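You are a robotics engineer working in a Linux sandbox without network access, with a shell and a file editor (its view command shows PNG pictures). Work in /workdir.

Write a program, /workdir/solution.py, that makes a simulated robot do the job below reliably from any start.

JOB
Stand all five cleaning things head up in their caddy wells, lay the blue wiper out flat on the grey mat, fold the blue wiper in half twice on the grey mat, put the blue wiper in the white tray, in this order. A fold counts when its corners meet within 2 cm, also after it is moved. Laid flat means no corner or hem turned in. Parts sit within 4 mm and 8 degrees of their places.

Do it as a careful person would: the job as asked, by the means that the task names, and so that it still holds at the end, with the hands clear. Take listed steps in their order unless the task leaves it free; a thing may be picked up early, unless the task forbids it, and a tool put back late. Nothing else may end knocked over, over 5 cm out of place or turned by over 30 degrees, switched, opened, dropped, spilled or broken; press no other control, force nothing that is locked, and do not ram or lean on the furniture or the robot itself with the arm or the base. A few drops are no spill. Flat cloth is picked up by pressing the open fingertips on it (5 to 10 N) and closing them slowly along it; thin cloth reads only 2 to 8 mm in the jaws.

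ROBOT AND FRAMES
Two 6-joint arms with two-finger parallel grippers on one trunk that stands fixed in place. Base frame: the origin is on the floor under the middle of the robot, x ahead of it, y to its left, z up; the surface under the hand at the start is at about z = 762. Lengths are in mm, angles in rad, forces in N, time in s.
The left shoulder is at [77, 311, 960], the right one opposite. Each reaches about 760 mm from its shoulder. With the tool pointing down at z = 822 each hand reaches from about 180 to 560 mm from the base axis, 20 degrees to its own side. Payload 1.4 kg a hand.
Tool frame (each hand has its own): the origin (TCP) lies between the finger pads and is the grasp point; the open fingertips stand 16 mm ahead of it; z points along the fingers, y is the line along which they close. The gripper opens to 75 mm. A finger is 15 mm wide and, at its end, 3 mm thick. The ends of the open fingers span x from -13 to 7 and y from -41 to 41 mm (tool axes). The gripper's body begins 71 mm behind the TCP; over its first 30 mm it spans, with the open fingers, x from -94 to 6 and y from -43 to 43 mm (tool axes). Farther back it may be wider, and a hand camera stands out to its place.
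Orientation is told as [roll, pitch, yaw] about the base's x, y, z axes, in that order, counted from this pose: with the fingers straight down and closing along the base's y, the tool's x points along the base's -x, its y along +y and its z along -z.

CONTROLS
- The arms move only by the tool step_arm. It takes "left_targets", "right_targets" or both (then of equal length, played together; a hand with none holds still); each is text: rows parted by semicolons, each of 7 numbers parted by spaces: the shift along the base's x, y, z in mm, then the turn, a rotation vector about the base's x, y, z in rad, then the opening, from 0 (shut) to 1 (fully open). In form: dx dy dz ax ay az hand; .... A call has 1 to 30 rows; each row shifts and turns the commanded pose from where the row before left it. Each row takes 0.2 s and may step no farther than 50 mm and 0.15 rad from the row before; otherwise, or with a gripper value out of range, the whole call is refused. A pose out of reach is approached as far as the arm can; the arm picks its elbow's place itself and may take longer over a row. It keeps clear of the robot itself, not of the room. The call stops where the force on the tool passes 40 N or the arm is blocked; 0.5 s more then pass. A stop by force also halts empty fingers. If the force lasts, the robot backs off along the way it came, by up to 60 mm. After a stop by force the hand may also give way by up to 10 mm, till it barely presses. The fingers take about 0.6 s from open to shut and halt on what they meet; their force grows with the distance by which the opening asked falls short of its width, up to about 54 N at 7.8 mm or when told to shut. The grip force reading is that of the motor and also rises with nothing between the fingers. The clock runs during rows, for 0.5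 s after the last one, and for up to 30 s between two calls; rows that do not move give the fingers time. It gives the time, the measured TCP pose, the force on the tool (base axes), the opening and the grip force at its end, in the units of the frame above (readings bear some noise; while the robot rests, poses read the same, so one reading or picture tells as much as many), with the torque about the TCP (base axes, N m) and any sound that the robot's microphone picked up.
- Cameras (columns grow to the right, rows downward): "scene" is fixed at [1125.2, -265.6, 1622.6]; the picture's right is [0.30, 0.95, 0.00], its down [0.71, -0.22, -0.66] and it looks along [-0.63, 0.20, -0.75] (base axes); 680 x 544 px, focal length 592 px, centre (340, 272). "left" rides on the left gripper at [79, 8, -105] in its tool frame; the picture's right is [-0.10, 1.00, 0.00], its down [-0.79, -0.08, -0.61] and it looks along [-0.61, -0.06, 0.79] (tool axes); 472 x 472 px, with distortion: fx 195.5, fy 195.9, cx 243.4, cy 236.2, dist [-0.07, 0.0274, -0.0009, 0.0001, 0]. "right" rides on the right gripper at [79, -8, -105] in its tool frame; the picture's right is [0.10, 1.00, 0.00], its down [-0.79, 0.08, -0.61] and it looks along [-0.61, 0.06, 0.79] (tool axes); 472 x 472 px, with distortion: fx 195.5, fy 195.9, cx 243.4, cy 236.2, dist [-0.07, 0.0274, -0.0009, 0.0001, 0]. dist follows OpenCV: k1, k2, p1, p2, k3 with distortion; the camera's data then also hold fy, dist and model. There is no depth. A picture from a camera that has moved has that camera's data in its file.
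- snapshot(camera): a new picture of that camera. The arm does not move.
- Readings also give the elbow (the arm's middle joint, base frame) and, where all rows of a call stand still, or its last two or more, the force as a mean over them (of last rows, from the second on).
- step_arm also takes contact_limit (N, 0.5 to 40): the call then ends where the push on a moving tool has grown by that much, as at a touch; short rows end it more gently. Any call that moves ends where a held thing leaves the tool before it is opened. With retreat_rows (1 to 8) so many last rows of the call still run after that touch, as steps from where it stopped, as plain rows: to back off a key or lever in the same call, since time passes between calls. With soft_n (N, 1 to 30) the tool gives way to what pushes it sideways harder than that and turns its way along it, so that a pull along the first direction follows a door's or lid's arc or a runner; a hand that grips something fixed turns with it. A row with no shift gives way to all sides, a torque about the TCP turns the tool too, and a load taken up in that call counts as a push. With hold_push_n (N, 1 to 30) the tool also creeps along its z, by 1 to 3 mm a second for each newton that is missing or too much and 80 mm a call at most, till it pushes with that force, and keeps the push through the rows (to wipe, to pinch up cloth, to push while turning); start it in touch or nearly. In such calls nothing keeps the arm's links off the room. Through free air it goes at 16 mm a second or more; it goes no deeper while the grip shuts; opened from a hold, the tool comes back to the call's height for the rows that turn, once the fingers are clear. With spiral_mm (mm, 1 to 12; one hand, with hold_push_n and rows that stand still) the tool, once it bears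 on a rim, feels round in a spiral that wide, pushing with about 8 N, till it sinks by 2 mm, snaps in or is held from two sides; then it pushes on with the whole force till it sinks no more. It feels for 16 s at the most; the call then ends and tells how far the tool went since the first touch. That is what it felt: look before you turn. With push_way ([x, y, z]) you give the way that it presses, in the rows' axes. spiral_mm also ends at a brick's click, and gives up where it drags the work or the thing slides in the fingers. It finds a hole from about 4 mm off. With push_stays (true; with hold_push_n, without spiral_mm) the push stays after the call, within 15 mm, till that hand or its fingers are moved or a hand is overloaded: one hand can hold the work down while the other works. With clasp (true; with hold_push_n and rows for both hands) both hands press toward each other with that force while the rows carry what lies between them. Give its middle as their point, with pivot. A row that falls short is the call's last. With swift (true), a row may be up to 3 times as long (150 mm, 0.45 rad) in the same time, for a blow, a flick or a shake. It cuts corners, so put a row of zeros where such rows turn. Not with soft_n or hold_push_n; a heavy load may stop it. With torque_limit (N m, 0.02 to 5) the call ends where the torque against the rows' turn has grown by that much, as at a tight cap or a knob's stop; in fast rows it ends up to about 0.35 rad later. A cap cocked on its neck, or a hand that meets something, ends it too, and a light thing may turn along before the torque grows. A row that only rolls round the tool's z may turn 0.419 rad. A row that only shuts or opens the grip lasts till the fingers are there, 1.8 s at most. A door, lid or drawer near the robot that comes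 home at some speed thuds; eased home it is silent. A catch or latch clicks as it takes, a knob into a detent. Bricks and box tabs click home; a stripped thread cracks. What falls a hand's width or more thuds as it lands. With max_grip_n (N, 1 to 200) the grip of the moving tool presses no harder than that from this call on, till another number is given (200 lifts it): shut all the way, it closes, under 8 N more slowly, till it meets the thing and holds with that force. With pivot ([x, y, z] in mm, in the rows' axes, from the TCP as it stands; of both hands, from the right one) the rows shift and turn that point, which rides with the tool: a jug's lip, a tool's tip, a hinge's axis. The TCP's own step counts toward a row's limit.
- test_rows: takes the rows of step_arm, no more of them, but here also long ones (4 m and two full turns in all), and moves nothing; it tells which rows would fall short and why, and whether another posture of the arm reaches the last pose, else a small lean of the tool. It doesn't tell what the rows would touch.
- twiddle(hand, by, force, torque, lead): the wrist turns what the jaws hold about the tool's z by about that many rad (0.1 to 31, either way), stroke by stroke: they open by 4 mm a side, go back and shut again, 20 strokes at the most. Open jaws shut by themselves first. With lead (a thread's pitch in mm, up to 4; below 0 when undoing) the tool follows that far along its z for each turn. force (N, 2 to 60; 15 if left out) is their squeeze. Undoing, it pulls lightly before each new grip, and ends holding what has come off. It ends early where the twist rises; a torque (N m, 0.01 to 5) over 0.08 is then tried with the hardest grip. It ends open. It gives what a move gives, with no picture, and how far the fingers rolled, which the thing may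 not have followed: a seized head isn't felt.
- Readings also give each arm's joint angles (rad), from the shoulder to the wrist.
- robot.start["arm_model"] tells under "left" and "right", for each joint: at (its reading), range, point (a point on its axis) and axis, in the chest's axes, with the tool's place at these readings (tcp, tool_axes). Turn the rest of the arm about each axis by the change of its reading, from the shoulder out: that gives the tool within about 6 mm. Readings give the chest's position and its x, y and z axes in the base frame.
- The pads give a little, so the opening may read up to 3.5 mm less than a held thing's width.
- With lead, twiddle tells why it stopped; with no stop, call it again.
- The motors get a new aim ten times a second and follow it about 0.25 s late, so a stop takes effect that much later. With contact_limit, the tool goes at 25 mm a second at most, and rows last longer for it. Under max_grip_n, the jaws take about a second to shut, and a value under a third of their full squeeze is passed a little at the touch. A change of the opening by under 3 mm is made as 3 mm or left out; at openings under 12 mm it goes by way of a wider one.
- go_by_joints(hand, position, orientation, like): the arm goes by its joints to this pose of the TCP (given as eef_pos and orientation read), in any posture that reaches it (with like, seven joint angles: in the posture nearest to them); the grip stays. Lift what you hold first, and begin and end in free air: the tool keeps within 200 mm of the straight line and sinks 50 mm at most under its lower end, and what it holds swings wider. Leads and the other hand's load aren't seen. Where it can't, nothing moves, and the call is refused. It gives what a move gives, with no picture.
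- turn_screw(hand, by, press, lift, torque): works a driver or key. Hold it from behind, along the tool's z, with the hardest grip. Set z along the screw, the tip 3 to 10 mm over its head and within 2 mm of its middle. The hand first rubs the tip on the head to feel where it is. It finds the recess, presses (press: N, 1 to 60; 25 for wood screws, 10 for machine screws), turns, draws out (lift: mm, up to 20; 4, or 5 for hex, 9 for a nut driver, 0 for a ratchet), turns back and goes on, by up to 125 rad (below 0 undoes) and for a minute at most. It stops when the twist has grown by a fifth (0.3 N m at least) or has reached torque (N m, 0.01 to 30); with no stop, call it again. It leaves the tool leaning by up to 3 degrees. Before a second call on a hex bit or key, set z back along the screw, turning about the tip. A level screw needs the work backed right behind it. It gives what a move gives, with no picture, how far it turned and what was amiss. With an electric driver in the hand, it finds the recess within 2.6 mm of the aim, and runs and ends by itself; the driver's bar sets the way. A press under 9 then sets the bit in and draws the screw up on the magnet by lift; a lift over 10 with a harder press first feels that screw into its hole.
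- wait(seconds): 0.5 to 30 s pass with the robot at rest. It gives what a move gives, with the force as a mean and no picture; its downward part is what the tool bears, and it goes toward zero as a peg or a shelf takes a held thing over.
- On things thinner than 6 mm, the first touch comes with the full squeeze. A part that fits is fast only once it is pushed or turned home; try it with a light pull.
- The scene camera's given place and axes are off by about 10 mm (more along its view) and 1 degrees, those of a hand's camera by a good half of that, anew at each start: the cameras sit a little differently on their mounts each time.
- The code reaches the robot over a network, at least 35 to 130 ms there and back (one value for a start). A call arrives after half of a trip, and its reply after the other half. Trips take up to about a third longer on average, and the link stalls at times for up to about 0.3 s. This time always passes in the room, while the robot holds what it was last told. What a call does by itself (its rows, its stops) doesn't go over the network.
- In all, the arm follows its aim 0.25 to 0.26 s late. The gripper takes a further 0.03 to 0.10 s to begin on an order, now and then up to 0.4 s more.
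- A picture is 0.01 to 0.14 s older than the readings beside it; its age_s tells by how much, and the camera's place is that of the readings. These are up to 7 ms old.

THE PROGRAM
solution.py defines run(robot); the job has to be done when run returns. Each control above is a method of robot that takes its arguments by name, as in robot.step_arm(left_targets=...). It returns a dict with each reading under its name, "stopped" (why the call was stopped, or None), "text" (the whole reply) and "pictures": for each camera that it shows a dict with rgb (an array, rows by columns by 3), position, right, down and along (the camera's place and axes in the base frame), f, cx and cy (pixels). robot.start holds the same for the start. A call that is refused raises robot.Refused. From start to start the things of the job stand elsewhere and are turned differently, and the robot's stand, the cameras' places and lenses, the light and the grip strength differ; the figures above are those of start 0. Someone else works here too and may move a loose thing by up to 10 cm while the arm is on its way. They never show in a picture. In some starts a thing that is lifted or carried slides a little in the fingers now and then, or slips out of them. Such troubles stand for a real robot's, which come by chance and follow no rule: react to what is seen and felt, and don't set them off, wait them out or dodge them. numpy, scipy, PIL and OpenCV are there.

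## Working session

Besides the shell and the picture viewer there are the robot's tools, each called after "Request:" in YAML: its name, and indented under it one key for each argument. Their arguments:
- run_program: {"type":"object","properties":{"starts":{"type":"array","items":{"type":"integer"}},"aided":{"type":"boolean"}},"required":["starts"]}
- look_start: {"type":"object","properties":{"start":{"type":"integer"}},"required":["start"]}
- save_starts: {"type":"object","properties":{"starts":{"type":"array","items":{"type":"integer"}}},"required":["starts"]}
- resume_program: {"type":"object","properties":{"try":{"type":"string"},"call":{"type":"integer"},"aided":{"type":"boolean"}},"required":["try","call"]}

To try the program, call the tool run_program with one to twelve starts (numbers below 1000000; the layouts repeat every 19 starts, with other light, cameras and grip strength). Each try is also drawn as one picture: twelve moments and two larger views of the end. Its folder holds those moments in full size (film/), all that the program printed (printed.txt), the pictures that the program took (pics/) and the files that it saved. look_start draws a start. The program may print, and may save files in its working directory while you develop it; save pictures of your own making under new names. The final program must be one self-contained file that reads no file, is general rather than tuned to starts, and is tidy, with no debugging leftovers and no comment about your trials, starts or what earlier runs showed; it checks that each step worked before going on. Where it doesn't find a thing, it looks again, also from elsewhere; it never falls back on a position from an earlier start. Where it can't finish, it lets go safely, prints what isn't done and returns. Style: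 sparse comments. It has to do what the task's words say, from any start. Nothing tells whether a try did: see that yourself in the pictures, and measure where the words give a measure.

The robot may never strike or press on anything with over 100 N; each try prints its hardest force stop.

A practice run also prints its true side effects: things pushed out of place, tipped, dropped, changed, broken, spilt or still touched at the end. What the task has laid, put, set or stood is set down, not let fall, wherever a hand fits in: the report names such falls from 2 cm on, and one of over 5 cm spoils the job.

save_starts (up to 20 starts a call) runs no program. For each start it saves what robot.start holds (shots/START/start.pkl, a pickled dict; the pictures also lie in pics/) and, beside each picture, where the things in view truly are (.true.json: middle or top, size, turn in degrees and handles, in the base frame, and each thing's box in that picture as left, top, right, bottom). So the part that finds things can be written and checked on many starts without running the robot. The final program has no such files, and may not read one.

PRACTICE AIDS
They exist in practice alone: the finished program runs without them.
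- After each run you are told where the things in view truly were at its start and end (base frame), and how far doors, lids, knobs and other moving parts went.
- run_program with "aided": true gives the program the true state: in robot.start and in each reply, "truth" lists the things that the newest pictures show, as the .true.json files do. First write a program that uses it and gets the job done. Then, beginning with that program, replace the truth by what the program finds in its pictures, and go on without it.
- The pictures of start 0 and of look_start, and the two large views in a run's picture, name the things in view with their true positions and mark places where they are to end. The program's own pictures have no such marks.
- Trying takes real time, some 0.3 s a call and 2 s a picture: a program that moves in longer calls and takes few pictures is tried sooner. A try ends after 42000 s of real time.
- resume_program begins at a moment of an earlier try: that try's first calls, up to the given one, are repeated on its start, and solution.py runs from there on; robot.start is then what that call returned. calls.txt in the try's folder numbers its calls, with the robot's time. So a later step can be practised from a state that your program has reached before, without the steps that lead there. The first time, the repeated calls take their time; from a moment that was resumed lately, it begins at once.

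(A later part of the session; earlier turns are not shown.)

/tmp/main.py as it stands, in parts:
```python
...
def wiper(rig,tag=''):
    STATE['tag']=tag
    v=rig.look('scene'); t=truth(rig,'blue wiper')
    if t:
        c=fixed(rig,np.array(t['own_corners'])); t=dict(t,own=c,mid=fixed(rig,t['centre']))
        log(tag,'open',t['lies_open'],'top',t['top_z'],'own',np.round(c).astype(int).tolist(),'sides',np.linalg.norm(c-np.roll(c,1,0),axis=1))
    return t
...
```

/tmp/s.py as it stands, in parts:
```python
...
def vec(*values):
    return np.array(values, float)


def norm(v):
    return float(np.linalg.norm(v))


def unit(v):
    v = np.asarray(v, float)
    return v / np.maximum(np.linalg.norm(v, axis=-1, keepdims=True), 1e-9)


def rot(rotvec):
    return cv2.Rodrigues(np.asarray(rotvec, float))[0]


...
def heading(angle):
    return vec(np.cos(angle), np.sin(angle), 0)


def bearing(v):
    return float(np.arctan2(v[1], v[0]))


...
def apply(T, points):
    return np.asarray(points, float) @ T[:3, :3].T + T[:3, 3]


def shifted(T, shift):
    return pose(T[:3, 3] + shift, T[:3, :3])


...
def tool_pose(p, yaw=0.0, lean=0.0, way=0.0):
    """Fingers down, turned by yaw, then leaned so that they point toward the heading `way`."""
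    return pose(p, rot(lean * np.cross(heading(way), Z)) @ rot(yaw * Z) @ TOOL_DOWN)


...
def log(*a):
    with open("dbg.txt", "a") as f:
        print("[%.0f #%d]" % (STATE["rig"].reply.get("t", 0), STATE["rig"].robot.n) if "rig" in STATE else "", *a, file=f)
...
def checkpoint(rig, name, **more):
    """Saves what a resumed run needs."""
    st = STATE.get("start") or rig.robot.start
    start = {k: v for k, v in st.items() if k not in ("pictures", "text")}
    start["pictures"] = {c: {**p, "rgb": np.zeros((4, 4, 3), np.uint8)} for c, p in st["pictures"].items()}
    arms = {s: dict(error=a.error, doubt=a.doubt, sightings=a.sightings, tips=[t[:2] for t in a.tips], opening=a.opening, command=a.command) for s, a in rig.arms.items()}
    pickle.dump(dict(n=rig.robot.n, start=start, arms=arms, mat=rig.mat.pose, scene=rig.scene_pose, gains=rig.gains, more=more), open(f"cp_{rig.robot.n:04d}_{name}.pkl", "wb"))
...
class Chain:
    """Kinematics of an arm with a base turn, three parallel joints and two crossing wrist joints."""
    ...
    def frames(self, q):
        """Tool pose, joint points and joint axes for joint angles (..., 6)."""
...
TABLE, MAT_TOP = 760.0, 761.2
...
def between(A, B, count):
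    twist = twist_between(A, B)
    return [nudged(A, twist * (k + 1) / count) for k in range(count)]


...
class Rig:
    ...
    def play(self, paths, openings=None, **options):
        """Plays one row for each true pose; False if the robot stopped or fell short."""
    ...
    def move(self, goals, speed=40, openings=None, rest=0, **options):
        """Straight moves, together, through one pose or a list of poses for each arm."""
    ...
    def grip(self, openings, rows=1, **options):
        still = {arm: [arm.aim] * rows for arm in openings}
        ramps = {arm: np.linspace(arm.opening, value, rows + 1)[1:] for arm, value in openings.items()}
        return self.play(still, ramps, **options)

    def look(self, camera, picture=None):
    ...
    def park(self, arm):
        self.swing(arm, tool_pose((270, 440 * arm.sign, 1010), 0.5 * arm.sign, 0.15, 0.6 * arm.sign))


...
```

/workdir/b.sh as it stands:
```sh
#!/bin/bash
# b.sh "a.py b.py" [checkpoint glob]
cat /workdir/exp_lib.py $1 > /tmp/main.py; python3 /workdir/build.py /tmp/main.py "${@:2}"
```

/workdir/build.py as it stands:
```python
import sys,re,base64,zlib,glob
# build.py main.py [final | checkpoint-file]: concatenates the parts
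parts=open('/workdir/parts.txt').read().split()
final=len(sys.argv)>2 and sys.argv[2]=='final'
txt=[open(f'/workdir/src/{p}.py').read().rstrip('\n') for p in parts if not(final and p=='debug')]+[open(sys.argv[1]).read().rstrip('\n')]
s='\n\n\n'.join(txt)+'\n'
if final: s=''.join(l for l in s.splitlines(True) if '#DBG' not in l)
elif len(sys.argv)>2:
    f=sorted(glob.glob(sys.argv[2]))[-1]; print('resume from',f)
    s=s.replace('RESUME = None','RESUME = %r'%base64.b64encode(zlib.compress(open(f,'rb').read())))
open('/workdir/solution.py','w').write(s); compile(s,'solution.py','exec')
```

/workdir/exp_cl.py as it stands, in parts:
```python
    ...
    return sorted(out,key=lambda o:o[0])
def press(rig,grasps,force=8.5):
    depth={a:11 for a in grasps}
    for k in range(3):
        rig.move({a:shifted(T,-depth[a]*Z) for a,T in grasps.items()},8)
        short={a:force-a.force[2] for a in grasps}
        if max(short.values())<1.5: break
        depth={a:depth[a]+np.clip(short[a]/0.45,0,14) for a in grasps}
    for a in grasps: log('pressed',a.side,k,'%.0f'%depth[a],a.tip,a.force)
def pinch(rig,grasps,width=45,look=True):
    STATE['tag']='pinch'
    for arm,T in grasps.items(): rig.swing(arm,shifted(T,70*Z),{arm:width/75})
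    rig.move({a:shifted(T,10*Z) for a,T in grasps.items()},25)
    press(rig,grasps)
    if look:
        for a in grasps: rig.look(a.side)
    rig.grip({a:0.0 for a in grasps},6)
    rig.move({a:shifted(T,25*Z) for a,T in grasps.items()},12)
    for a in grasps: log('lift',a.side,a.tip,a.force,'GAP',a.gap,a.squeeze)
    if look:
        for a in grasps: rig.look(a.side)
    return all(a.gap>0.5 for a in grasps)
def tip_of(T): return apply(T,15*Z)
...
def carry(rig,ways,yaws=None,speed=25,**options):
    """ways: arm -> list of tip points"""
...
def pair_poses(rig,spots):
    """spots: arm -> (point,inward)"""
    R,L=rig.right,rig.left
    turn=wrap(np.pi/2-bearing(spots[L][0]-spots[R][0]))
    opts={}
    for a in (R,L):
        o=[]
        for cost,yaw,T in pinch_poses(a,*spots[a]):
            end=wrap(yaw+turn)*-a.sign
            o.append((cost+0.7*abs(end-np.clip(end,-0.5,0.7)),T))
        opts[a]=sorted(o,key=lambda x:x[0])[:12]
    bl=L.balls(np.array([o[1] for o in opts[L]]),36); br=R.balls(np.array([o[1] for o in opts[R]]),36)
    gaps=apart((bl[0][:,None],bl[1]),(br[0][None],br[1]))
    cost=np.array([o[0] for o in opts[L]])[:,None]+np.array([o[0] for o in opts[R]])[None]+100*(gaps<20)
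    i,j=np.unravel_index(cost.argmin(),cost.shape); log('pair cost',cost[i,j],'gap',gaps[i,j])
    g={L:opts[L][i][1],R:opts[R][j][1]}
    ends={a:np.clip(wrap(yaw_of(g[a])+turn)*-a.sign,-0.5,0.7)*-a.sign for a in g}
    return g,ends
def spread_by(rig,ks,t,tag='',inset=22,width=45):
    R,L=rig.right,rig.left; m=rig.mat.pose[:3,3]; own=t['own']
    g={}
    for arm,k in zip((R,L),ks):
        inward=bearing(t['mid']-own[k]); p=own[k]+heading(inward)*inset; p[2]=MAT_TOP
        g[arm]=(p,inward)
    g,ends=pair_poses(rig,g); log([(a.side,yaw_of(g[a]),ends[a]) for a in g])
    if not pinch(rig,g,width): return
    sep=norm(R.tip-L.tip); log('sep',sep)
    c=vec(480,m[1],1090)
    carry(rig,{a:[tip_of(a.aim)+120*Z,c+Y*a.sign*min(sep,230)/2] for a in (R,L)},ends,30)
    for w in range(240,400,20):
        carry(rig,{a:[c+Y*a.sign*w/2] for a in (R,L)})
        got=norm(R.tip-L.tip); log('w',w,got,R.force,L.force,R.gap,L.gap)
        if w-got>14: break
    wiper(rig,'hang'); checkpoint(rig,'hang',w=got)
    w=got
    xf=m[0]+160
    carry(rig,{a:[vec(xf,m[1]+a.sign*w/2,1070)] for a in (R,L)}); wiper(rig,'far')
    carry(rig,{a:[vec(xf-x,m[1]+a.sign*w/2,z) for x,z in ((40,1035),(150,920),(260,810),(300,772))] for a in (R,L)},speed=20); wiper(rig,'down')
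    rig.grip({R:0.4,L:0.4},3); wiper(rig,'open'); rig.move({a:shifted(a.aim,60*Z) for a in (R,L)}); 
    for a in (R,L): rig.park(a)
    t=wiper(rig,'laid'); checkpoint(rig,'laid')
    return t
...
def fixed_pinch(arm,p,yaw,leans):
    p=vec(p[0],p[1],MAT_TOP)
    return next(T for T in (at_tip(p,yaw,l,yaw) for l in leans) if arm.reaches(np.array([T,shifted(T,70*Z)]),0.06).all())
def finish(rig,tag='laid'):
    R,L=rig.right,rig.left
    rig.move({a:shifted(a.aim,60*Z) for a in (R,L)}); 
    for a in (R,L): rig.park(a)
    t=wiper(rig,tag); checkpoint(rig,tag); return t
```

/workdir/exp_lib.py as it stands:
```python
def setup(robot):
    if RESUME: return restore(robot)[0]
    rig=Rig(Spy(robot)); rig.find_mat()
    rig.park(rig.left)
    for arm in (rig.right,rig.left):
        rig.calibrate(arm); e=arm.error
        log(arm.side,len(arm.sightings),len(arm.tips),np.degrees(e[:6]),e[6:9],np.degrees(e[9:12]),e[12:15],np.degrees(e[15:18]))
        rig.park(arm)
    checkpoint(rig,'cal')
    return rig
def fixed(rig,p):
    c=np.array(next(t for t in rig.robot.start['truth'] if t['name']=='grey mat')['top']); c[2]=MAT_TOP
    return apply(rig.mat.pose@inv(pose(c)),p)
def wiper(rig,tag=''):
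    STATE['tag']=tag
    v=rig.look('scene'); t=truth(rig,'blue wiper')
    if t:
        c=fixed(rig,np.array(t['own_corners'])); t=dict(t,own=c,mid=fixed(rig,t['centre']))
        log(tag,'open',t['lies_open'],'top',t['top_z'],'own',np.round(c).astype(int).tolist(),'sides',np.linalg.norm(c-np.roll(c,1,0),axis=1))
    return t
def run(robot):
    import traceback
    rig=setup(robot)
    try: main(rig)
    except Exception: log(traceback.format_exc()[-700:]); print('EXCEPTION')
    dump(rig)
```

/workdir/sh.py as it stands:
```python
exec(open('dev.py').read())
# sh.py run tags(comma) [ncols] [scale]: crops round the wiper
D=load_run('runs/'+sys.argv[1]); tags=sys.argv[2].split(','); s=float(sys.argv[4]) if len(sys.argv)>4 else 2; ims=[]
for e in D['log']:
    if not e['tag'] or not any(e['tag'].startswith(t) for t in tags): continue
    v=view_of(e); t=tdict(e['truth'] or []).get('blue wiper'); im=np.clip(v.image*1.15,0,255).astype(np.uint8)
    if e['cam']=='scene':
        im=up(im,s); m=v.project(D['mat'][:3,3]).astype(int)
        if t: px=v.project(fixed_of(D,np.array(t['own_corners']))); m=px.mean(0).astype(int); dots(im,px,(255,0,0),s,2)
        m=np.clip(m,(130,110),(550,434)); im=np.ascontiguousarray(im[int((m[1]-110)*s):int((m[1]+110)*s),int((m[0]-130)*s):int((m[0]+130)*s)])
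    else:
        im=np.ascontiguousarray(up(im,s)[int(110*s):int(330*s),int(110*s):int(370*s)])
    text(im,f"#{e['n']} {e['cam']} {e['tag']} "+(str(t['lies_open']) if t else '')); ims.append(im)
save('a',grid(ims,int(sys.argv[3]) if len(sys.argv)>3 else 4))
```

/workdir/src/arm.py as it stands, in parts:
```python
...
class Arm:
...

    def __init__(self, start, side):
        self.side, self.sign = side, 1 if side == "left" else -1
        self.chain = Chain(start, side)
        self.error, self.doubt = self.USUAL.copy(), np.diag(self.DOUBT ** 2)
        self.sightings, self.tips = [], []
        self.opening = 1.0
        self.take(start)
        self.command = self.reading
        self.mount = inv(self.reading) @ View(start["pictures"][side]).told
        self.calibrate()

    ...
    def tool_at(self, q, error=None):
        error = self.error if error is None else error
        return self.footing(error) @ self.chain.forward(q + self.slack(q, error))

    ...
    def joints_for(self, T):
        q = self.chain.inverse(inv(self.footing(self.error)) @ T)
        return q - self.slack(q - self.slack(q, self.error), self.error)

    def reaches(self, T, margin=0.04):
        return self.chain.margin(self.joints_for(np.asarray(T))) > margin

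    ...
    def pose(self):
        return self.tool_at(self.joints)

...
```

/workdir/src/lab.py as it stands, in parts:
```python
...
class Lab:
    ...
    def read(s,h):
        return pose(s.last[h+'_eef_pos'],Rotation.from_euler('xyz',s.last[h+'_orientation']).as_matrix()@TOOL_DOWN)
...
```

```bash
cd /workdir && cat > an13.py <<'E'
exec(open('dev.py').read())
for run in ('023_start0','023_start3'):
    D=pickle.load(open(f'runs/{run}/log.pkl','rb')); data=pickle.load(open(f'runs/{run}/k.pkl','rb'))
    A=[];B=[]
    for side,tag,qc,q,F,M,tip in data:
        ch=Chain(D['start'],side); T,p,ax=ch.frames(q)
        tau=(np.cross(T[:3,3]-p,F)*ax).sum(1)/1000+ax@M
        A.append(q-qc);B.append(tau)
        if run[-1]=='0' and len(A)<=33: print(side[0],tag,np.degrees(q-qc),tau,F,tip)
    A,B=np.array(A),np.array(B)
    for s in (slice(0,44),slice(44,None)):
        print([ (round(np.polyfit(A[s,j],B[s,j],1)[0],1),round(np.corrcoef(A[s,j],B[s,j])[0,1],2)) for j in range(6)])
E
python3 an13.py | sed 's/np.float64//g'
```

```text
r 30 [-0.12 -0.48 -0.36  0.53 -0.01 -0.05] [-0.13 -0.29 -0.23 -0.04  0.03  0.01] [ 0.4 -0.1  0.7] [ 401.55 -100.09  794.68]
r 10 [-0.12 -0.51  0.07  0.11 -0.   -0.05] [ 0.21 -0.15  0.04  0.12 -0.1  -0.01] [-0.6  0.2  0.6] [ 401.01 -100.41  773.19]
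r 0 [-0.15 -0.43 -0.    0.14 -0.03 -0.07] [-0.55 -0.94 -0.66 -0.14  0.17 -0.05] [ 1.1 -1.   2.1] [ 401.18 -100.44  762.96]
r -6 [-0.13 -1.06 -0.32  1.1  -0.03 -0.06] [ 0.01 -1.1  -0.24  0.31 -0.1  -0.04] [-1.1 -0.7  3.4] [ 401.19 -100.26  762.46]
r -12 [-0.05 -1.73 -0.56  1.99 -0.02  0.03] [ 0.12 -2.07 -0.78  0.35 -0.2  -0.03] [-1.1 -0.4  6. ] [400.9  -99.7  761.85]
r -20 [-0.16 -2.54 -0.98  3.32 -0.09 -0.08] [-0.61 -3.48 -1.17  0.71 -0.09 -0.03] [-1.4 -2.5 10.3] [ 401.18 -100.16  761.  ]
r -30 [-0.25 -3.7  -1.33  4.86 -0.25 -0.22] [-0.42 -4.23 -0.86  1.37 -0.07 -0.14] [-3.7 -3.5 13.5] [ 401.25 -100.2   760.23]
r -15 [-0.21 -2.   -0.78  2.56 -0.34 -0.12] [ 0.15 -3.54 -2.21 -0.16 -0.27 -0.04] [1.  0.8 8.8] [400.94 -99.78 761.7 ]
r 0 [-0.19 -0.4  -0.14  0.39 -0.25 -0.1 ] [-0.34 -0.87 -0.63 -0.12  0.04  0.01] [ 0.9 -0.4  2. ] [ 400.73 -100.2   763.41]
r 10 [-0.09  0.59  0.27 -0.11 -0.29 -0.09] [-0.05  0.52  0.2  -0.09  0.03 -0.01] [ 0.3  0.  -1.5] [ 397.11 -101.39  765.83]
r 30 [-0.21  0.43  0.34 -0.26 -0.29 -0.1 ] [-0.02  0.53  0.79  0.41  0.02 -0.03] [-1.6 -1.  -0.7] [ 398.37 -101.61  786.44]
r 30 [-0.1  -0.51 -0.22  0.3  -0.06 -0.08] [ 0.15 -0.1   0.06  0.09 -0.04  0.02] [-0.7  0.   0.3] [602.01 -50.04 796.09]
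r 10 [-0.14 -0.27 -0.49  0.43 -0.13 -0.09] [ 0.41 -0.35 -0.34 -0.16 -0.13  0.07] [0.4 1.  0.5] [602.51 -50.08 775.08]
r 0 [-0.05 -0.85 -0.75  1.16 -0.03 -0.05] [-0.31 -2.1  -0.96 -0.02  0.1  -0.05] [-0.9 -1.   4.3] [602.56 -49.34 771.06]
r -6 [-0.03 -1.38 -1.07  2.01 -0.02 -0.03] [ 0.02 -3.81 -1.99 -0.33  0.03  0.04] [-1.2 -0.4  7.3] [602.56 -49.15 770.66]
r -12 [-0.08 -1.93 -1.31  2.79  0.02  0.03] [-0.06 -4.06 -1.79 -0.02  0.04  0.07] [-2.6 -1.1  8.3] [602.77 -49.55 770.06]
r -20 [ 0.09 -2.78 -1.38  3.63  0.15  0.04] [ 0.68 -4.9  -2.01  0.1  -0.08  0.07] [-4.4 -0.5 10.2] [602.21 -48.33 769.33]
r -30 [ 0.04 -3.8  -1.6   4.87  0.12 -0.01] [-0.27 -6.02 -2.01  0.56  0.18 -0.01] [-6.7 -3.3 13.2] [602.41 -48.71 768.44]
r -15 [ 0.03 -2.35 -1.17  2.98  0.12 -0.01] [ 0.11 -4.68 -1.96  0.1   0.02 -0.01] [-3.5 -1.3  9.8] [602.3  -48.9  769.94]
r 0 [-0.04 -0.92 -0.67  1.06  0.08 -0.07] [ 0.21 -1.48 -0.59  0.08 -0.02  0.03] [-1.3 -0.1  3.2] [602.8  -49.45 771.34]
r 10 [-0.04 -0.11 -0.13 -0.07 -0.03 -0.1 ] [ 0.43 -0.01  0.2   0.19 -0.17  0.08] [-1.2  0.3  0.3] [601.81 -49.65 772.2 ]
r 30 [-0.04  0.51  0.42 -0.31  0.02 -0.02] [ 0.26  0.66  0.17 -0.12 -0.05  0.05] [ 0.8  0.9 -1.5] [598.42 -51.32 783.5 ]
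r 30 [-0.21 -0.21 -0.7   0.54  0.06  0.13] [-0.11 -0.27 -0.29 -0.12  0.04  0.04] [0.6 0.3 0.5] [453.03   0.18 794.79]
r 10 [-0.23 -0.05 -0.91  0.72  0.07  0.07] [-0.18 -0.36 -0.31 -0.1   0.04 -0.01] [0.6 0.  0.7] [453.41   0.11 774.32]
r 0 [-0.22 -0.58 -0.99  1.33  0.07  0.09] [-0.74 -2.82 -1.02  0.28  0.23  0.01] [-1.2 -2.7  6.8] [453.04   0.06 768.55]
r -6 [-0.23 -1.16 -1.32  2.25  0.07  0.07] [-0.13 -3.04 -1.31  0.14 -0.01  0.06] [-1.3 -1.2  7.1] [453.14   0.06 768.25]
r -12 [-0.2  -1.73 -1.68  3.16  0.08  0.1 ] [-0.62 -4.01 -1.99 -0.05  0.16  0.01] [-0.3 -1.7  9. ] [453.15   0.44 767.84]
r -20 [-0.23 -2.54 -1.93  4.18  0.1   0.29] [-0.48 -4.83 -1.98  0.3   0.06  0.07] [-2.1 -2.7 11.4] [453.27   0.34 766.84]
r -30 [-0.18 -3.61 -2.29  5.54  0.18  0.51] [-0.41 -6.13 -2.42  0.46  0.05  0.11] [-3.2 -3.3 14.6] [453.3    0.9  766.21]
r -15 [-0.22 -2.18 -1.56  3.29  0.11  0.5 ] [-0.15 -4.01 -2.08 -0.13 -0.03  0.06] [-0.6 -0.7  8.9] [453.19   0.56 767.8 ]
r 0 [-0.2  -0.74 -0.84  1.13  0.11  0.51] [ 0.35 -2.56 -1.72 -0.48 -0.2   0.02] [0.3 1.2 5. ] [453.08   0.47 769.29]
r 10 [-0.18  0.12 -0.19 -0.42  0.2   0.4 ] [-0.02 -0.73 -1.11 -0.68 -0.02 -0.02] [2.3 1.8 0.6] [453.2    0.26 770.26]
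r 30 [-0.18  0.71 -0.13  0.08  0.15  0.18] [-0.13  0.36  0.27  0.08  0.07  0.03] [-0.1 -0.3 -0.7] [449.8   -2.07 785.17]
[((75.1), (0.62)), ((78.4), (0.92)), ((68.4), (0.85)), ((8.5), (0.65)), ((2.0), (0.05)), ((8.8), (0.55))]
[((-48.3), (-0.12)), ((94.7), (0.93)), ((71.0), (0.72)), ((5.6), (0.29)), ((-2.1), (-0.06)), ((6.2), (0.33))]
[((58.0), (0.41)), ((71.1), (0.93)), ((51.9), (0.73)), ((9.9), (0.72)), ((4.7), (0.22)), ((5.9), (0.51))]
[((110.2), (0.27)), ((69.3), (0.98)), ((12.9), (0.21)), ((12.7), (0.61)), ((-21.5), (-0.15)), ((5.8), (0.29))]
```

```bash
cd /workdir; python3 - <<'E'
s=open('src/arm.py').read()
s=s.replace('''    def reaches(self''','''    def pushing(self, T, force):
        """The aim at which the soft joints make the tool, held up at T, push with this force."""
        q = self.joints_for(T)
        tool, points, axes = self.chain.frames(q)
        torques = (np.cross(apply(tool, 15 * Z) - points, force) * axes).sum(1) / 1000
        return self.tool_at(q + torques / self.STIFFNESS)

    def reaches(self''')
s=s.replace('''
    def __init__(self, start, side):
        self.side, self.sign''','''    STIFFNESS = vec(80, 80, 80, 10, 10, 10)

    def __init__(self, start, side):
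        self.side, self.sign''')
open('src/arm.py','w').write(s)
s=open('exp_cl.py').read()
a=s.index('def press('); b=s.index('def pinch(')
s=s[:a]+'''def press(rig,grasps,force=8.5):
    rig.move({a:T for a,T in grasps.items()},8)
    rig.move({a:a.pushing(T,-force*Z) for a,T in grasps.items()},8)
    for a in grasps: log('pressed',a.side,a.tip-tip_of(grasps[a]),a.force)
'''+s[b:]
s=s.replace('''    rig.move({a:shifted(a.aim,60*Z) for a in (R,L)}); 
    for a in (R,L): rig.park(a)
    t=wiper(rig,tag)''','''    for a in (R,L):
        if a.tip[2]<850: carry(rig,{a:[tip_of(a.aim)+60*Z]})
    for a in (R,L): rig.park(a)
    t=wiper(rig,tag)''')
s+='''
def glide(rig,g,shifts,speed=15,**o):
    paths={}
    for a in g:
        out=[]
        for d in shifts:
            T=shifted(g[a],np.array(d,float)); way=bearing(T[:3,3]-a.chain.base)
            for lean in np.arange(0,1,0.05):
                U=pose(T[:3,3],rot(lean*np.cross(heading(way),Z))@T[:3,:3]); U=shifted(U,tip_of(T)-tip_of(U))
                if a.reaches(U,0.08): break
            out.append(U)
        paths[a]=out
    rig.move(paths,speed,**o)
def pairs(t):
    c=t['own']; d=c[:,None]-c[None]; log('corner distances 3d',np.linalg.norm(d,axis=2)[np.triu_indices(4,1)],'xy',np.linalg.norm(d[...,:2],axis=2)[np.triu_indices(4,1)])
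'''
open('exp_cl.py','w').write(s)
E
cat > exp_g1.py <<'E'
def main(rig):
    R,L=rig.right,rig.left; m=rig.mat.pose[:3,3]
    t=wiper(rig,'begin'); own=t['own']
    u=unit((own[3]-own[0])*vec(1,1,0)); n=np.cross(u,Z)
    p=(own[0]+own[3])/2-n*72
    g={R:fixed_pinch(R,p,bearing(n),(0.0,0.1,0.2,0.3,))}
    if not pinch(rig,g,50): return
    glide(rig,g,[90*Z]); wiper(rig,'hang')
    glide(rig,g,[165*Z]); wiper(rig,'hang'); rig.look('right'); checkpoint(rig,'hang')
    glide(rig,g,[u*d+z*Z for d,z in ((40,160),(35,145),(10,135),(-50,70))]); wiper(rig,'hang')
    glide(rig,g,[u*d+z*Z for d,z in ((-90,25),(-125,8))]); wiper(rig,'down'); rig.look('right')
    rig.play({R:between(R.aim,shifted(R.aim,-u*25+5*Z),6)},{R:np.linspace(0.1,0.3,6)})
    pairs(finish(rig))
E
./b.sh "exp_cl.py exp_g1.py" 'runs/020_start0/cp_*laid.pkl'
```

```text
resume from runs/020_start0/cp_0221_laid.pkl
```

Request:
resume_program:
  try: "020_start0"
  call: 221
  aided: true

```text
start 0: the program ran to its end; ended at 366 s after 24 calls; force stops 0; side effects: none; picture: runs/024_start0/film.png
truly, at the start (base frame, mm): cleaning caddy middle [390.0, 441.0, 778.0], turned -166.0 degrees; alcohol dispenser middle [415.0, 206.0, 806.0], turned 11.0 degrees; swab tube middle [405.0, 326.0, 803.0], turned 45.0 degrees; flux pen middle [266.0, 281.0, 767.0], turned 1.0 degrees; board brush middle [335.0, 279.0, 776.0], turned 3.0 degrees; cleaning gel bottle middle [536.0, 252.0, 804.0], turned 68.0 degrees; blue wiper middle [356.0, -339.0, 783.0], its own corners [[290.0, -286.0, 769.0], [348.0, -405.0, 761.0], [368.0, -409.0, 761.0], [383.0, -223.0, 763.0]], 27% lying open; grey mat top [455.0, -50.0, 762.0], turned -90.0 degrees; wiper tray top [600.0, -375.0,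 764.0], turned -90.0 degrees; white tray middle [600.0, -375.0, 772.0], turned -90.0 degrees
truly, at the end (base frame, mm): cleaning caddy middle [390.0, 441.0, 778.0], turned -166.0 degrees; alcohol dispenser middle [415.0, 206.0, 806.0], turned 11.0 degrees; swab tube middle [405.0, 326.0, 803.0], turned 45.0 degrees; flux pen middle [266.0, 281.0, 767.0], turned 1.0 degrees; board brush middle [335.0, 279.0, 776.0], turned 3.0 degrees; cleaning gel bottle middle [536.0, 252.0, 804.0], turned 68.0 degrees; blue wiper middle [385.0, -116.0, 774.0], its own corners [[363.0, -184.0, 763.0], [454.0, -109.0, 763.0], [451.0, -66.0, 776.0], [355.0, 17.0, 763.0]], 32% lying open; grey mat top [455.0, -50.0, 762.0], turned -90.0 degrees; wiper tray top [600.0, -375.0, 764.0], turned -90.0 degrees; white tray middle [600.0, -375.0, 772.0], turned -90.0 degrees
```

```bash
cd /workdir && rm -f v/a.png; cat runs/024_start0/dbg.txt; python3 sh.py 024_start0 begin,pinch,hang,down,laid 4 1.6
```

```text
[329 #222] begin open 0.5 top 788.0 own [[457, -207, 763], [462, -186, 782], [485, 92, 765], [484, 84, 763]] sides [292.3  28.8 279.6   8.3]
[336 #226] pressed right [-1.2  1.2  1.4] [-1.4 -1.7  7.3]
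[351 #229] lift right [397.9 -55.5 784.4] [ 1.8  1.1 -0.9] GAP 7.8 50.6
[352 #232] hang open 0.37 top 862.0 own [[457, -191, 763], [477, -111, 777], [502, -6, 763], [480, 65, 763]] sides [257.1  83.6 109.1  74.3]
[354 #234] hang open 0.2 top 938.0 own [[396, -169, 763], [468, -89, 819], [469, -58, 788], [407, 57, 763]] sides [226.3 121.3  43.9 132.6]
[358 #237] hang open 0.2 top 845.0 own [[365, -144, 763], [464, -77, 763], [465, -20, 763], [406, 57, 763]] sides [204.4 119.   57.   97. ]
[360 #239] down open 0.27 top 814.0 own [[368, -173, 763], [460, -99, 762], [456, -52, 781], [360, 27, 763]] sides [200.1 117.4  50.9 125.5]
[366 #245] laid open 0.32 top 801.0 own [[368, -176, 763], [459, -100, 763], [456, -57, 776], [359, 25, 763]] sides [201.2 117.9  45.  127.6]
[366 #245] corner distances 3d [117.9 147.8 201.2  45.  160.2 127.6] xy [117.9 147.2 201.2  43.1 160.2 126.9]
```

View /workdir/v/a.png

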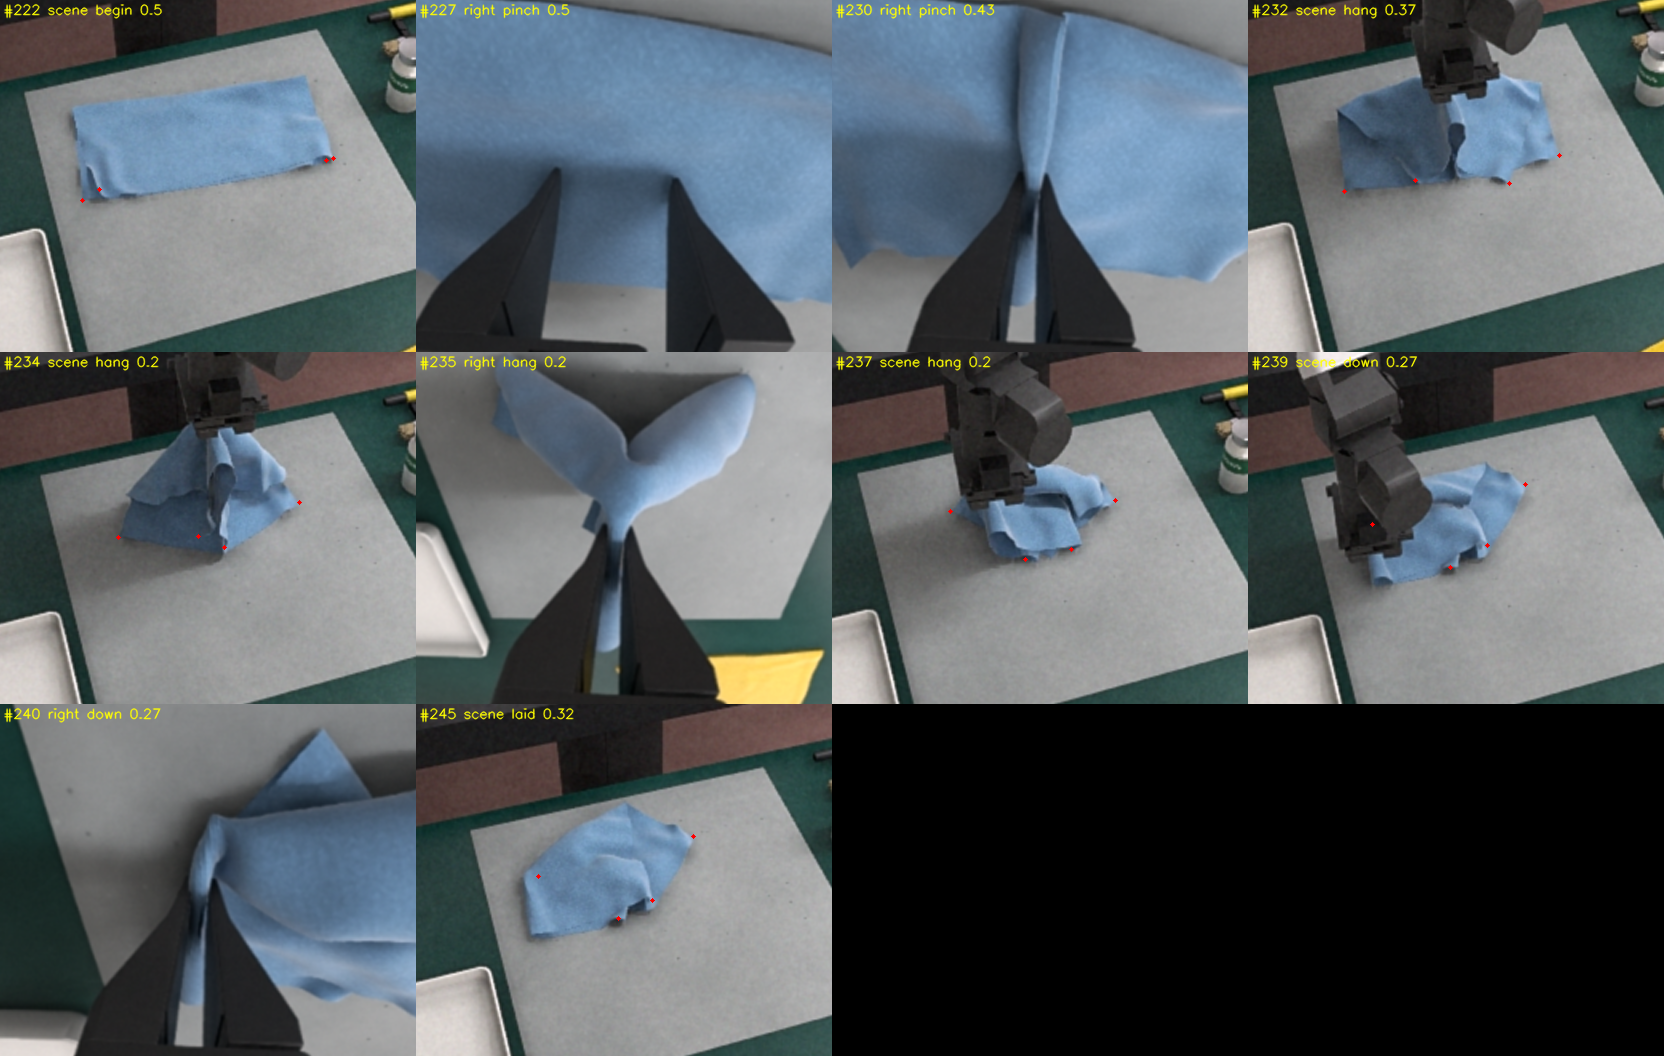

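```bash
cd /workdir; cat > exp_g2.py <<'E'
def edge_pose(arm,edge,out,width,outside,tilt):
    """closing across the edge; the outer finger `outside` beyond it; tilt>0: fingers point inward"""
    res=[]
    for s in (1,-1):
        yaw=bearing(out)+s*np.pi/2
        for lean in (0,0.1,0.2,0.3,0.4,-0.1,-0.2):
            T=tool_pose((0,0,0),yaw,lean,yaw); T[:3,:3]=rot(tilt*np.cross(-out,Z))@T[:3,:3]
            y=T[:3,1]*np.sign(T[:3,1]@out)
            T[:3,3]=vec(*(edge+out*outside)[:2],MAT_TOP)-y*width/2-15*T[:3,2]
            if arm.reaches(np.array([T,shifted(T,70*Z)]),0.08).all(): res.append((abs(lean)+0.1*abs(arm.joints_for(T)[5]),T)); break
    return min(res,key=lambda r:r[0])[1]
def main(rig):
    R,L=rig.right,rig.left; m=rig.mat.pose[:3,3]
    t=wiper(rig,'begin'); own=t['own']
    u=unit((own[3]-own[0])*vec(1,1,0)); n=np.cross(u,Z)
    p=(own[0]+own[3])/2
    g={R:edge_pose(R,p,n,50,10,0.12)}
    if not pinch(rig,g,50): return
    glide(rig,g,[60*Z]); wiper(rig,'hang'); rig.look('right')
    glide(rig,g,[110*Z-n*30]); wiper(rig,'hang'); rig.look('right')
    glide(rig,g,[40*Z-n*5,8*Z+n*20]); wiper(rig,'down'); rig.look('right')
    rig.play({R:between(R.aim,shifted(R.aim,n*25+5*Z),6)},{R:np.linspace(0.1,0.3,6)})
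    pairs(finish(rig))
E
./b.sh "exp_cl.py exp_g2.py" 'runs/020_start0/cp_*laid.pkl'
```

```text
resume from runs/020_start0/cp_0221_laid.pkl
```

Request:
resume_program:
  try: "020_start0"
  call: 221
  aided: true

```text
start 0: the program ran to its end; ended at 360 s after 23 calls; force stops 0; side effects: none; picture: runs/025_start0/film.png
truly, at the start (base frame, mm): cleaning caddy middle [390.0, 441.0, 778.0], turned -166.0 degrees; alcohol dispenser middle [415.0, 206.0, 806.0], turned 11.0 degrees; swab tube middle [405.0, 326.0, 803.0], turned 45.0 degrees; flux pen middle [266.0, 281.0, 767.0], turned 1.0 degrees; board brush middle [335.0, 279.0, 776.0], turned 3.0 degrees; cleaning gel bottle middle [536.0, 252.0, 804.0], turned 68.0 degrees; blue wiper middle [356.0, -339.0, 783.0], its own corners [[290.0, -286.0, 769.0], [348.0, -405.0, 761.0], [368.0, -409.0, 761.0], [383.0, -223.0, 763.0]], 27% lying open; grey mat top [455.0, -50.0, 762.0], turned -90.0 degrees; wiper tray top [600.0, -375.0, 764.0], turned -90.0 degrees; white tray middle [600.0, -375.0, 772.0], turned -90.0 degrees
truly, at the end (base frame, mm): cleaning caddy middle [390.0, 441.0, 778.0], turned -166.0 degrees; alcohol dispenser middle [415.0, 206.0, 806.0], turned 11.0 degrees; swab tube middle [405.0, 326.0, 803.0], turned 45.0 degrees; flux pen middle [266.0, 281.0, 767.0], turned 1.0 degrees; board brush middle [335.0, 279.0, 776.0], turned 3.0 degrees; cleaning gel bottle middle [536.0, 252.0, 804.0], turned 68.0 degrees; blue wiper middle [421.0, -65.0, 769.0], its own corners [[503.0, -134.0, 763.0], [490.0, -116.0, 784.0], [512.0, 0.0, 763.0], [507.0, -3.0, 763.0]], 37% lying open; grey mat top [455.0, -50.0, 762.0], turned -90.0 degrees; wiper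 tray top [600.0, -375.0, 764.0], turned -90.0 degrees; white tray middle [600.0, -375.0, 772.0], turned -90.0 degrees
```

```bash
cd /workdir && rm -f v/a.png; cat runs/025_start0/dbg.txt; python3 sh.py 025_start0 pinch,hang,down,laid 4 1.6
```

```text
[329 #222] begin open 0.5 top 788.0 own [[457, -207, 763], [462, -186, 782], [485, 92, 765], [484, 84, 763]] sides [292.3  28.8 279.6   8.3]
[337 #226] pressed right [-0.6  1.5  0.7] [2.  1.  6.9]
[346 #229] lift right [455.6 -63.1 785.6] [-2.  -1.3 -1.3] GAP 1.9 36.6
[347 #232] hang open 0.45 top 821.0 own [[468, -194, 763], [469, -179, 778], [495, 72, 764], [491, 66, 763]] sides [261.1  21.2 252.8   7.3]
[349 #235] hang open 0.33 top 873.0 own [[503, -115, 772], [494, -122, 803], [513, 2, 774], [496, -12, 763]] sides [103.6  33.  128.9  24.6]
[351 #238] down open 0.37 top 793.0 own [[508, -125, 763], [497, -109, 781], [516, 9, 763], [511, 6, 763]] sides [131.1  26.5 121.    5.8]
[359 #244] laid open 0.37 top 793.0 own [[508, -125, 763], [495, -107, 784], [516, 9, 763], [511, 6, 763]] sides [131.1  30.6 119.9   5.8]
[359 #244] corner distances 3d [ 30.6 134.3 131.1 119.9 116.2   5.8] xy [ 22.2 134.3 131.1 118.1 114.3   5.8]
```

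View /workdir/v/a.png

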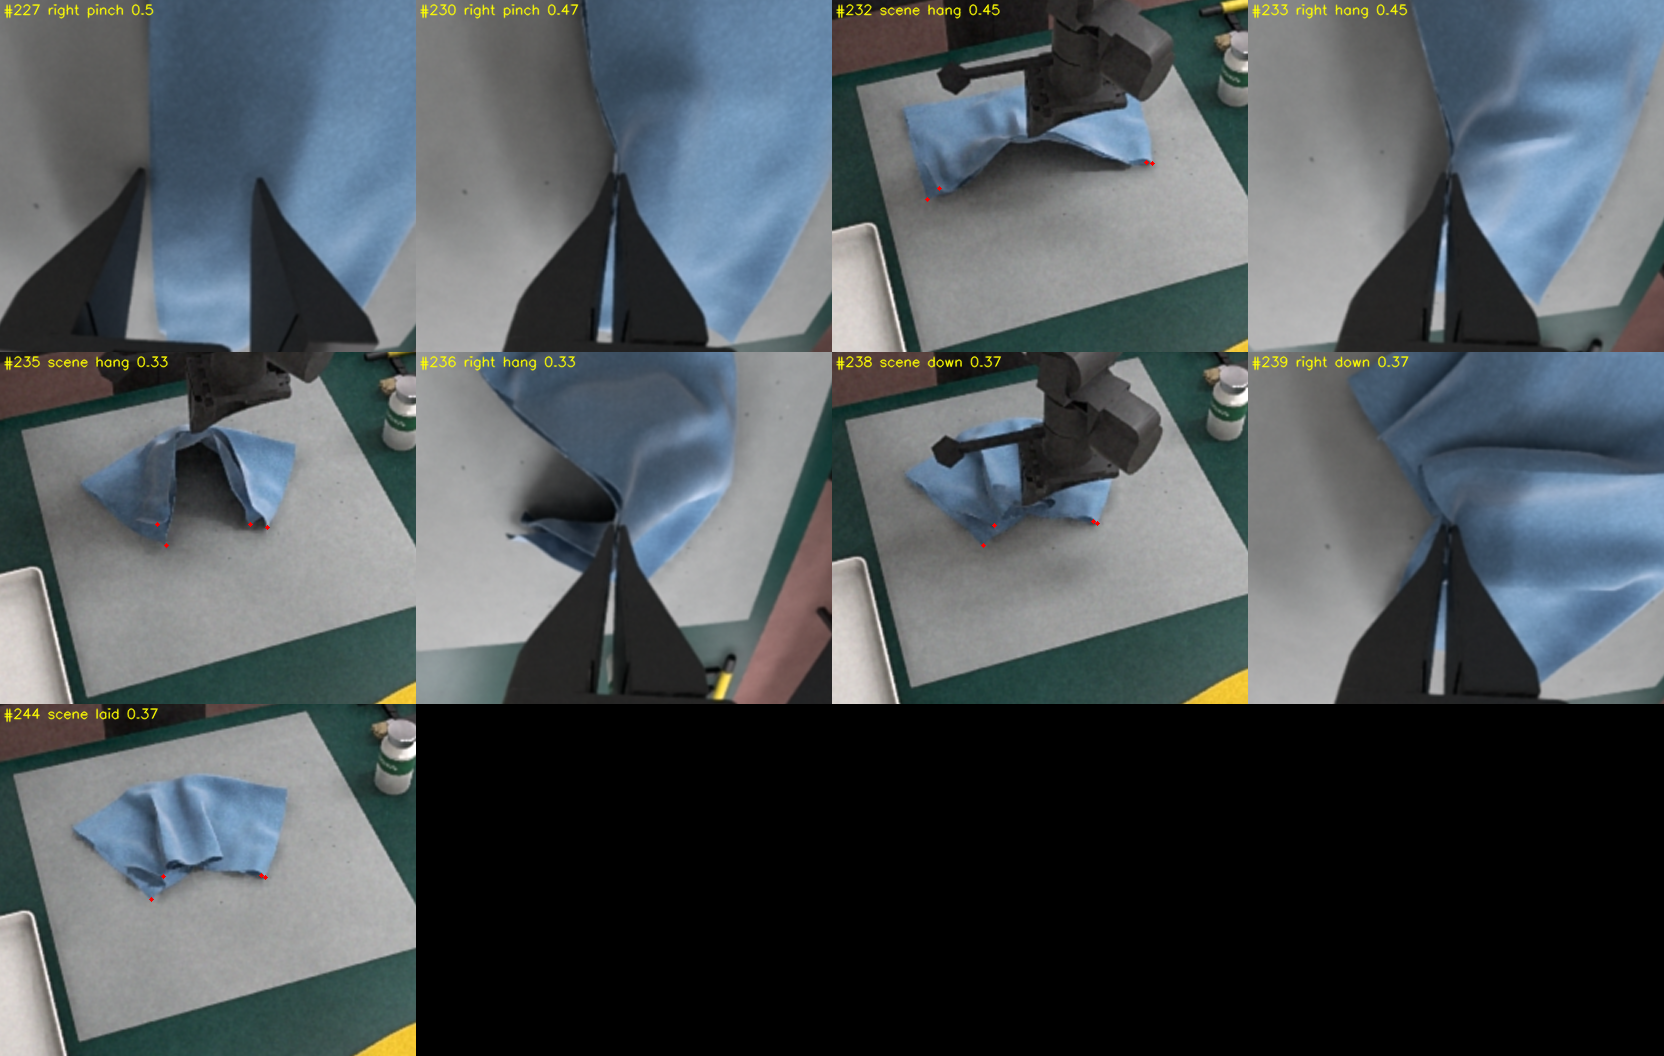

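```bash
cd /workdir; python3 - <<'E'
s=open('exp_g2.py').read()
open('exp_cl.py','a').write(s[:s.index('def main')])
E
cat > exp_g3.py <<'E'
def main(rig):
    R,L=rig.right,rig.left; m=rig.mat.pose[:3,3]
    t=wiper(rig,'begin'); own=t['own']
    u=unit((own[3]-own[0])*vec(1,1,0)); n=np.cross(u,Z)
    p=own[3]-n*68; a=L; out=u; length=norm(own[3]-own[0])
    g={a:edge_pose(a,p,out,44,8,0.3)}
    if not pinch(rig,g,44): return
    T=g[a]; tip=tip_of(T); tip[2]=MAT_TOP; fin=30
    def at(d,z,turn):
        U=pose((0,0,0),rot(turn*np.cross(-out,Z))@T[:3,:3]); return shifted(U,tip-out*d+z*Z-tip_of(U))
    span=length-14-fin
    rig.move({a:[at(20,45,0),at(60,80,-0.1)]},15); wiper(rig,'hang'); rig.look(a.side)
    rig.move({a:[at(span/2,100,-0.3)]},15); wiper(rig,'hang'); rig.look(a.side)
    rig.move({a:[at(span-60,70,-0.5)]},15); wiper(rig,'hang')
    rig.move({a:[at(span-20,35,-0.7),at(span,14,-0.7)]},15); wiper(rig,'down'); rig.look(a.side); checkpoint(rig,'down')
    rig.grip({a:0.15},2); rig.look(a.side)
    rig.move({a:[at(span+40,25,-0.7)]},8); rig.look(a.side)
    pairs(finish(rig))
E
./b.sh "exp_cl.py exp_g3.py" 'runs/020_start0/cp_*laid.pkl'
```

```text
resume from runs/020_start0/cp_0221_laid.pkl
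```

Request:
resume_program:
  try: "020_start0"
  call: 221
  aided: true

```text
start 0: the program ran to its end; ended at 342 s after 12 calls; force stops 0; side effects: esd wiper is still touched; picture: runs/026_start0/film.png
truly, at the start (base frame, mm): cleaning caddy middle [390.0, 441.0, 778.0], turned -166.0 degrees; alcohol dispenser middle [415.0, 206.0, 806.0], turned 11.0 degrees; swab tube middle [405.0, 326.0, 803.0], turned 45.0 degrees; flux pen middle [266.0, 281.0, 767.0], turned 1.0 degrees; board brush middle [335.0, 279.0, 776.0], turned 3.0 degrees; cleaning gel bottle middle [536.0, 252.0, 804.0], turned 68.0 degrees; blue wiper middle [356.0, -339.0, 783.0], its own corners [[290.0, -286.0, 769.0], [348.0, -405.0, 761.0], [368.0, -409.0, 761.0], [383.0, -223.0, 763.0]], 27% lying open; grey mat top [455.0, -50.0, 762.0], turned -90.0 degrees; wiper tray top [600.0, -375.0, 764.0], turned -90.0 degrees; white tray middle [600.0, -375.0, 772.0], turned -90.0 degrees
truly, at the end (base frame, mm): cleaning caddy middle [390.0, 441.0, 778.0], turned -166.0 degrees; alcohol dispenser middle [415.0, 206.0, 806.0], turned 11.0 degrees; swab tube middle [405.0, 326.0, 803.0], turned 45.0 degrees; flux pen middle [266.0, 281.0, 767.0], turned 1.0 degrees; board brush middle [335.0, 279.0, 776.0], turned 3.0 degrees; cleaning gel bottle middle [536.0, 252.0, 804.0], turned 68.0 degrees; blue wiper middle [406.0, -62.0, 778.0], its own corners [[451.0, -211.0, 763.0], [465.0, -181.0, 781.0], [463.0, 14.0, 863.0], [480.0, 76.0, 763.0]], 43% lying open; grey mat top [455.0, -50.0, 762.0], turned -90.0 degrees; wiper tray top [600.0, -375.0, 764.0], turned -90.0 degrees; white tray middle [600.0, -375.0, 772.0], turned -90.0 degrees
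EXCEPTION
```

```bash
cd /workdir && rm -f v/a.png; cat runs/026_start0/dbg.txt; python3 sh.py 026_start0 pinch,hang,down,laid 4 1.6
```

```text
[329 #222] begin open 0.5 top 788.0 own [[457, -207, 763], [462, -186, 782], [485, 92, 765], [484, 84, 763]] sides [292.3  28.8 279.6   8.3]
[336 #226] pressed left [1.6 1.9 1.1] [-0.8  0.2 10. ]
[340 #229] lift left [413.8  79.9 787.8] [-3.3  1.1 -0.3] GAP 1.9 39.5
[342 #232] hang open 0.43 top 875.0 own [[456, -202, 763], [470, -172, 781], [467, 23, 863], [484, 85, 763]] sides [288.5  37.7 211.5 118.9]
[342 #233] Traceback (most recent call last):
  File "solution.py", line 944, in run
    try: main(rig)
         ~~~~^^^^^
  File "solution.py", line 1119, in main
    rig.move({a:[at(span/2,100,-0.3)]},15); wiper(rig,'hang'); rig.look(a.side)
    ~~~~~~~~^^^^^^^^^^^^^^^^^^^^^^^^^^^^^^
  File "solution.py", line 813, in move
    return self.play({arm: path + path[-1:] * rest for arm, path in paths.items()}, openings, **options)
           ~~~~~~~~~^^^^^^^^^^^^^^^^^^^^^^^^^^^^^^^^^^^^^^^^^^^^^^^^^^^^^^^^^^^^^^^^^^^^^^^^^^^^^^^^^^^^
  File "solution.py", line 778, in play
    raise Trouble(f"a move lies beyond the {arm.side} arm's reach")
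<run_path>.Trouble: a move lies beyond the left arm's reach
```

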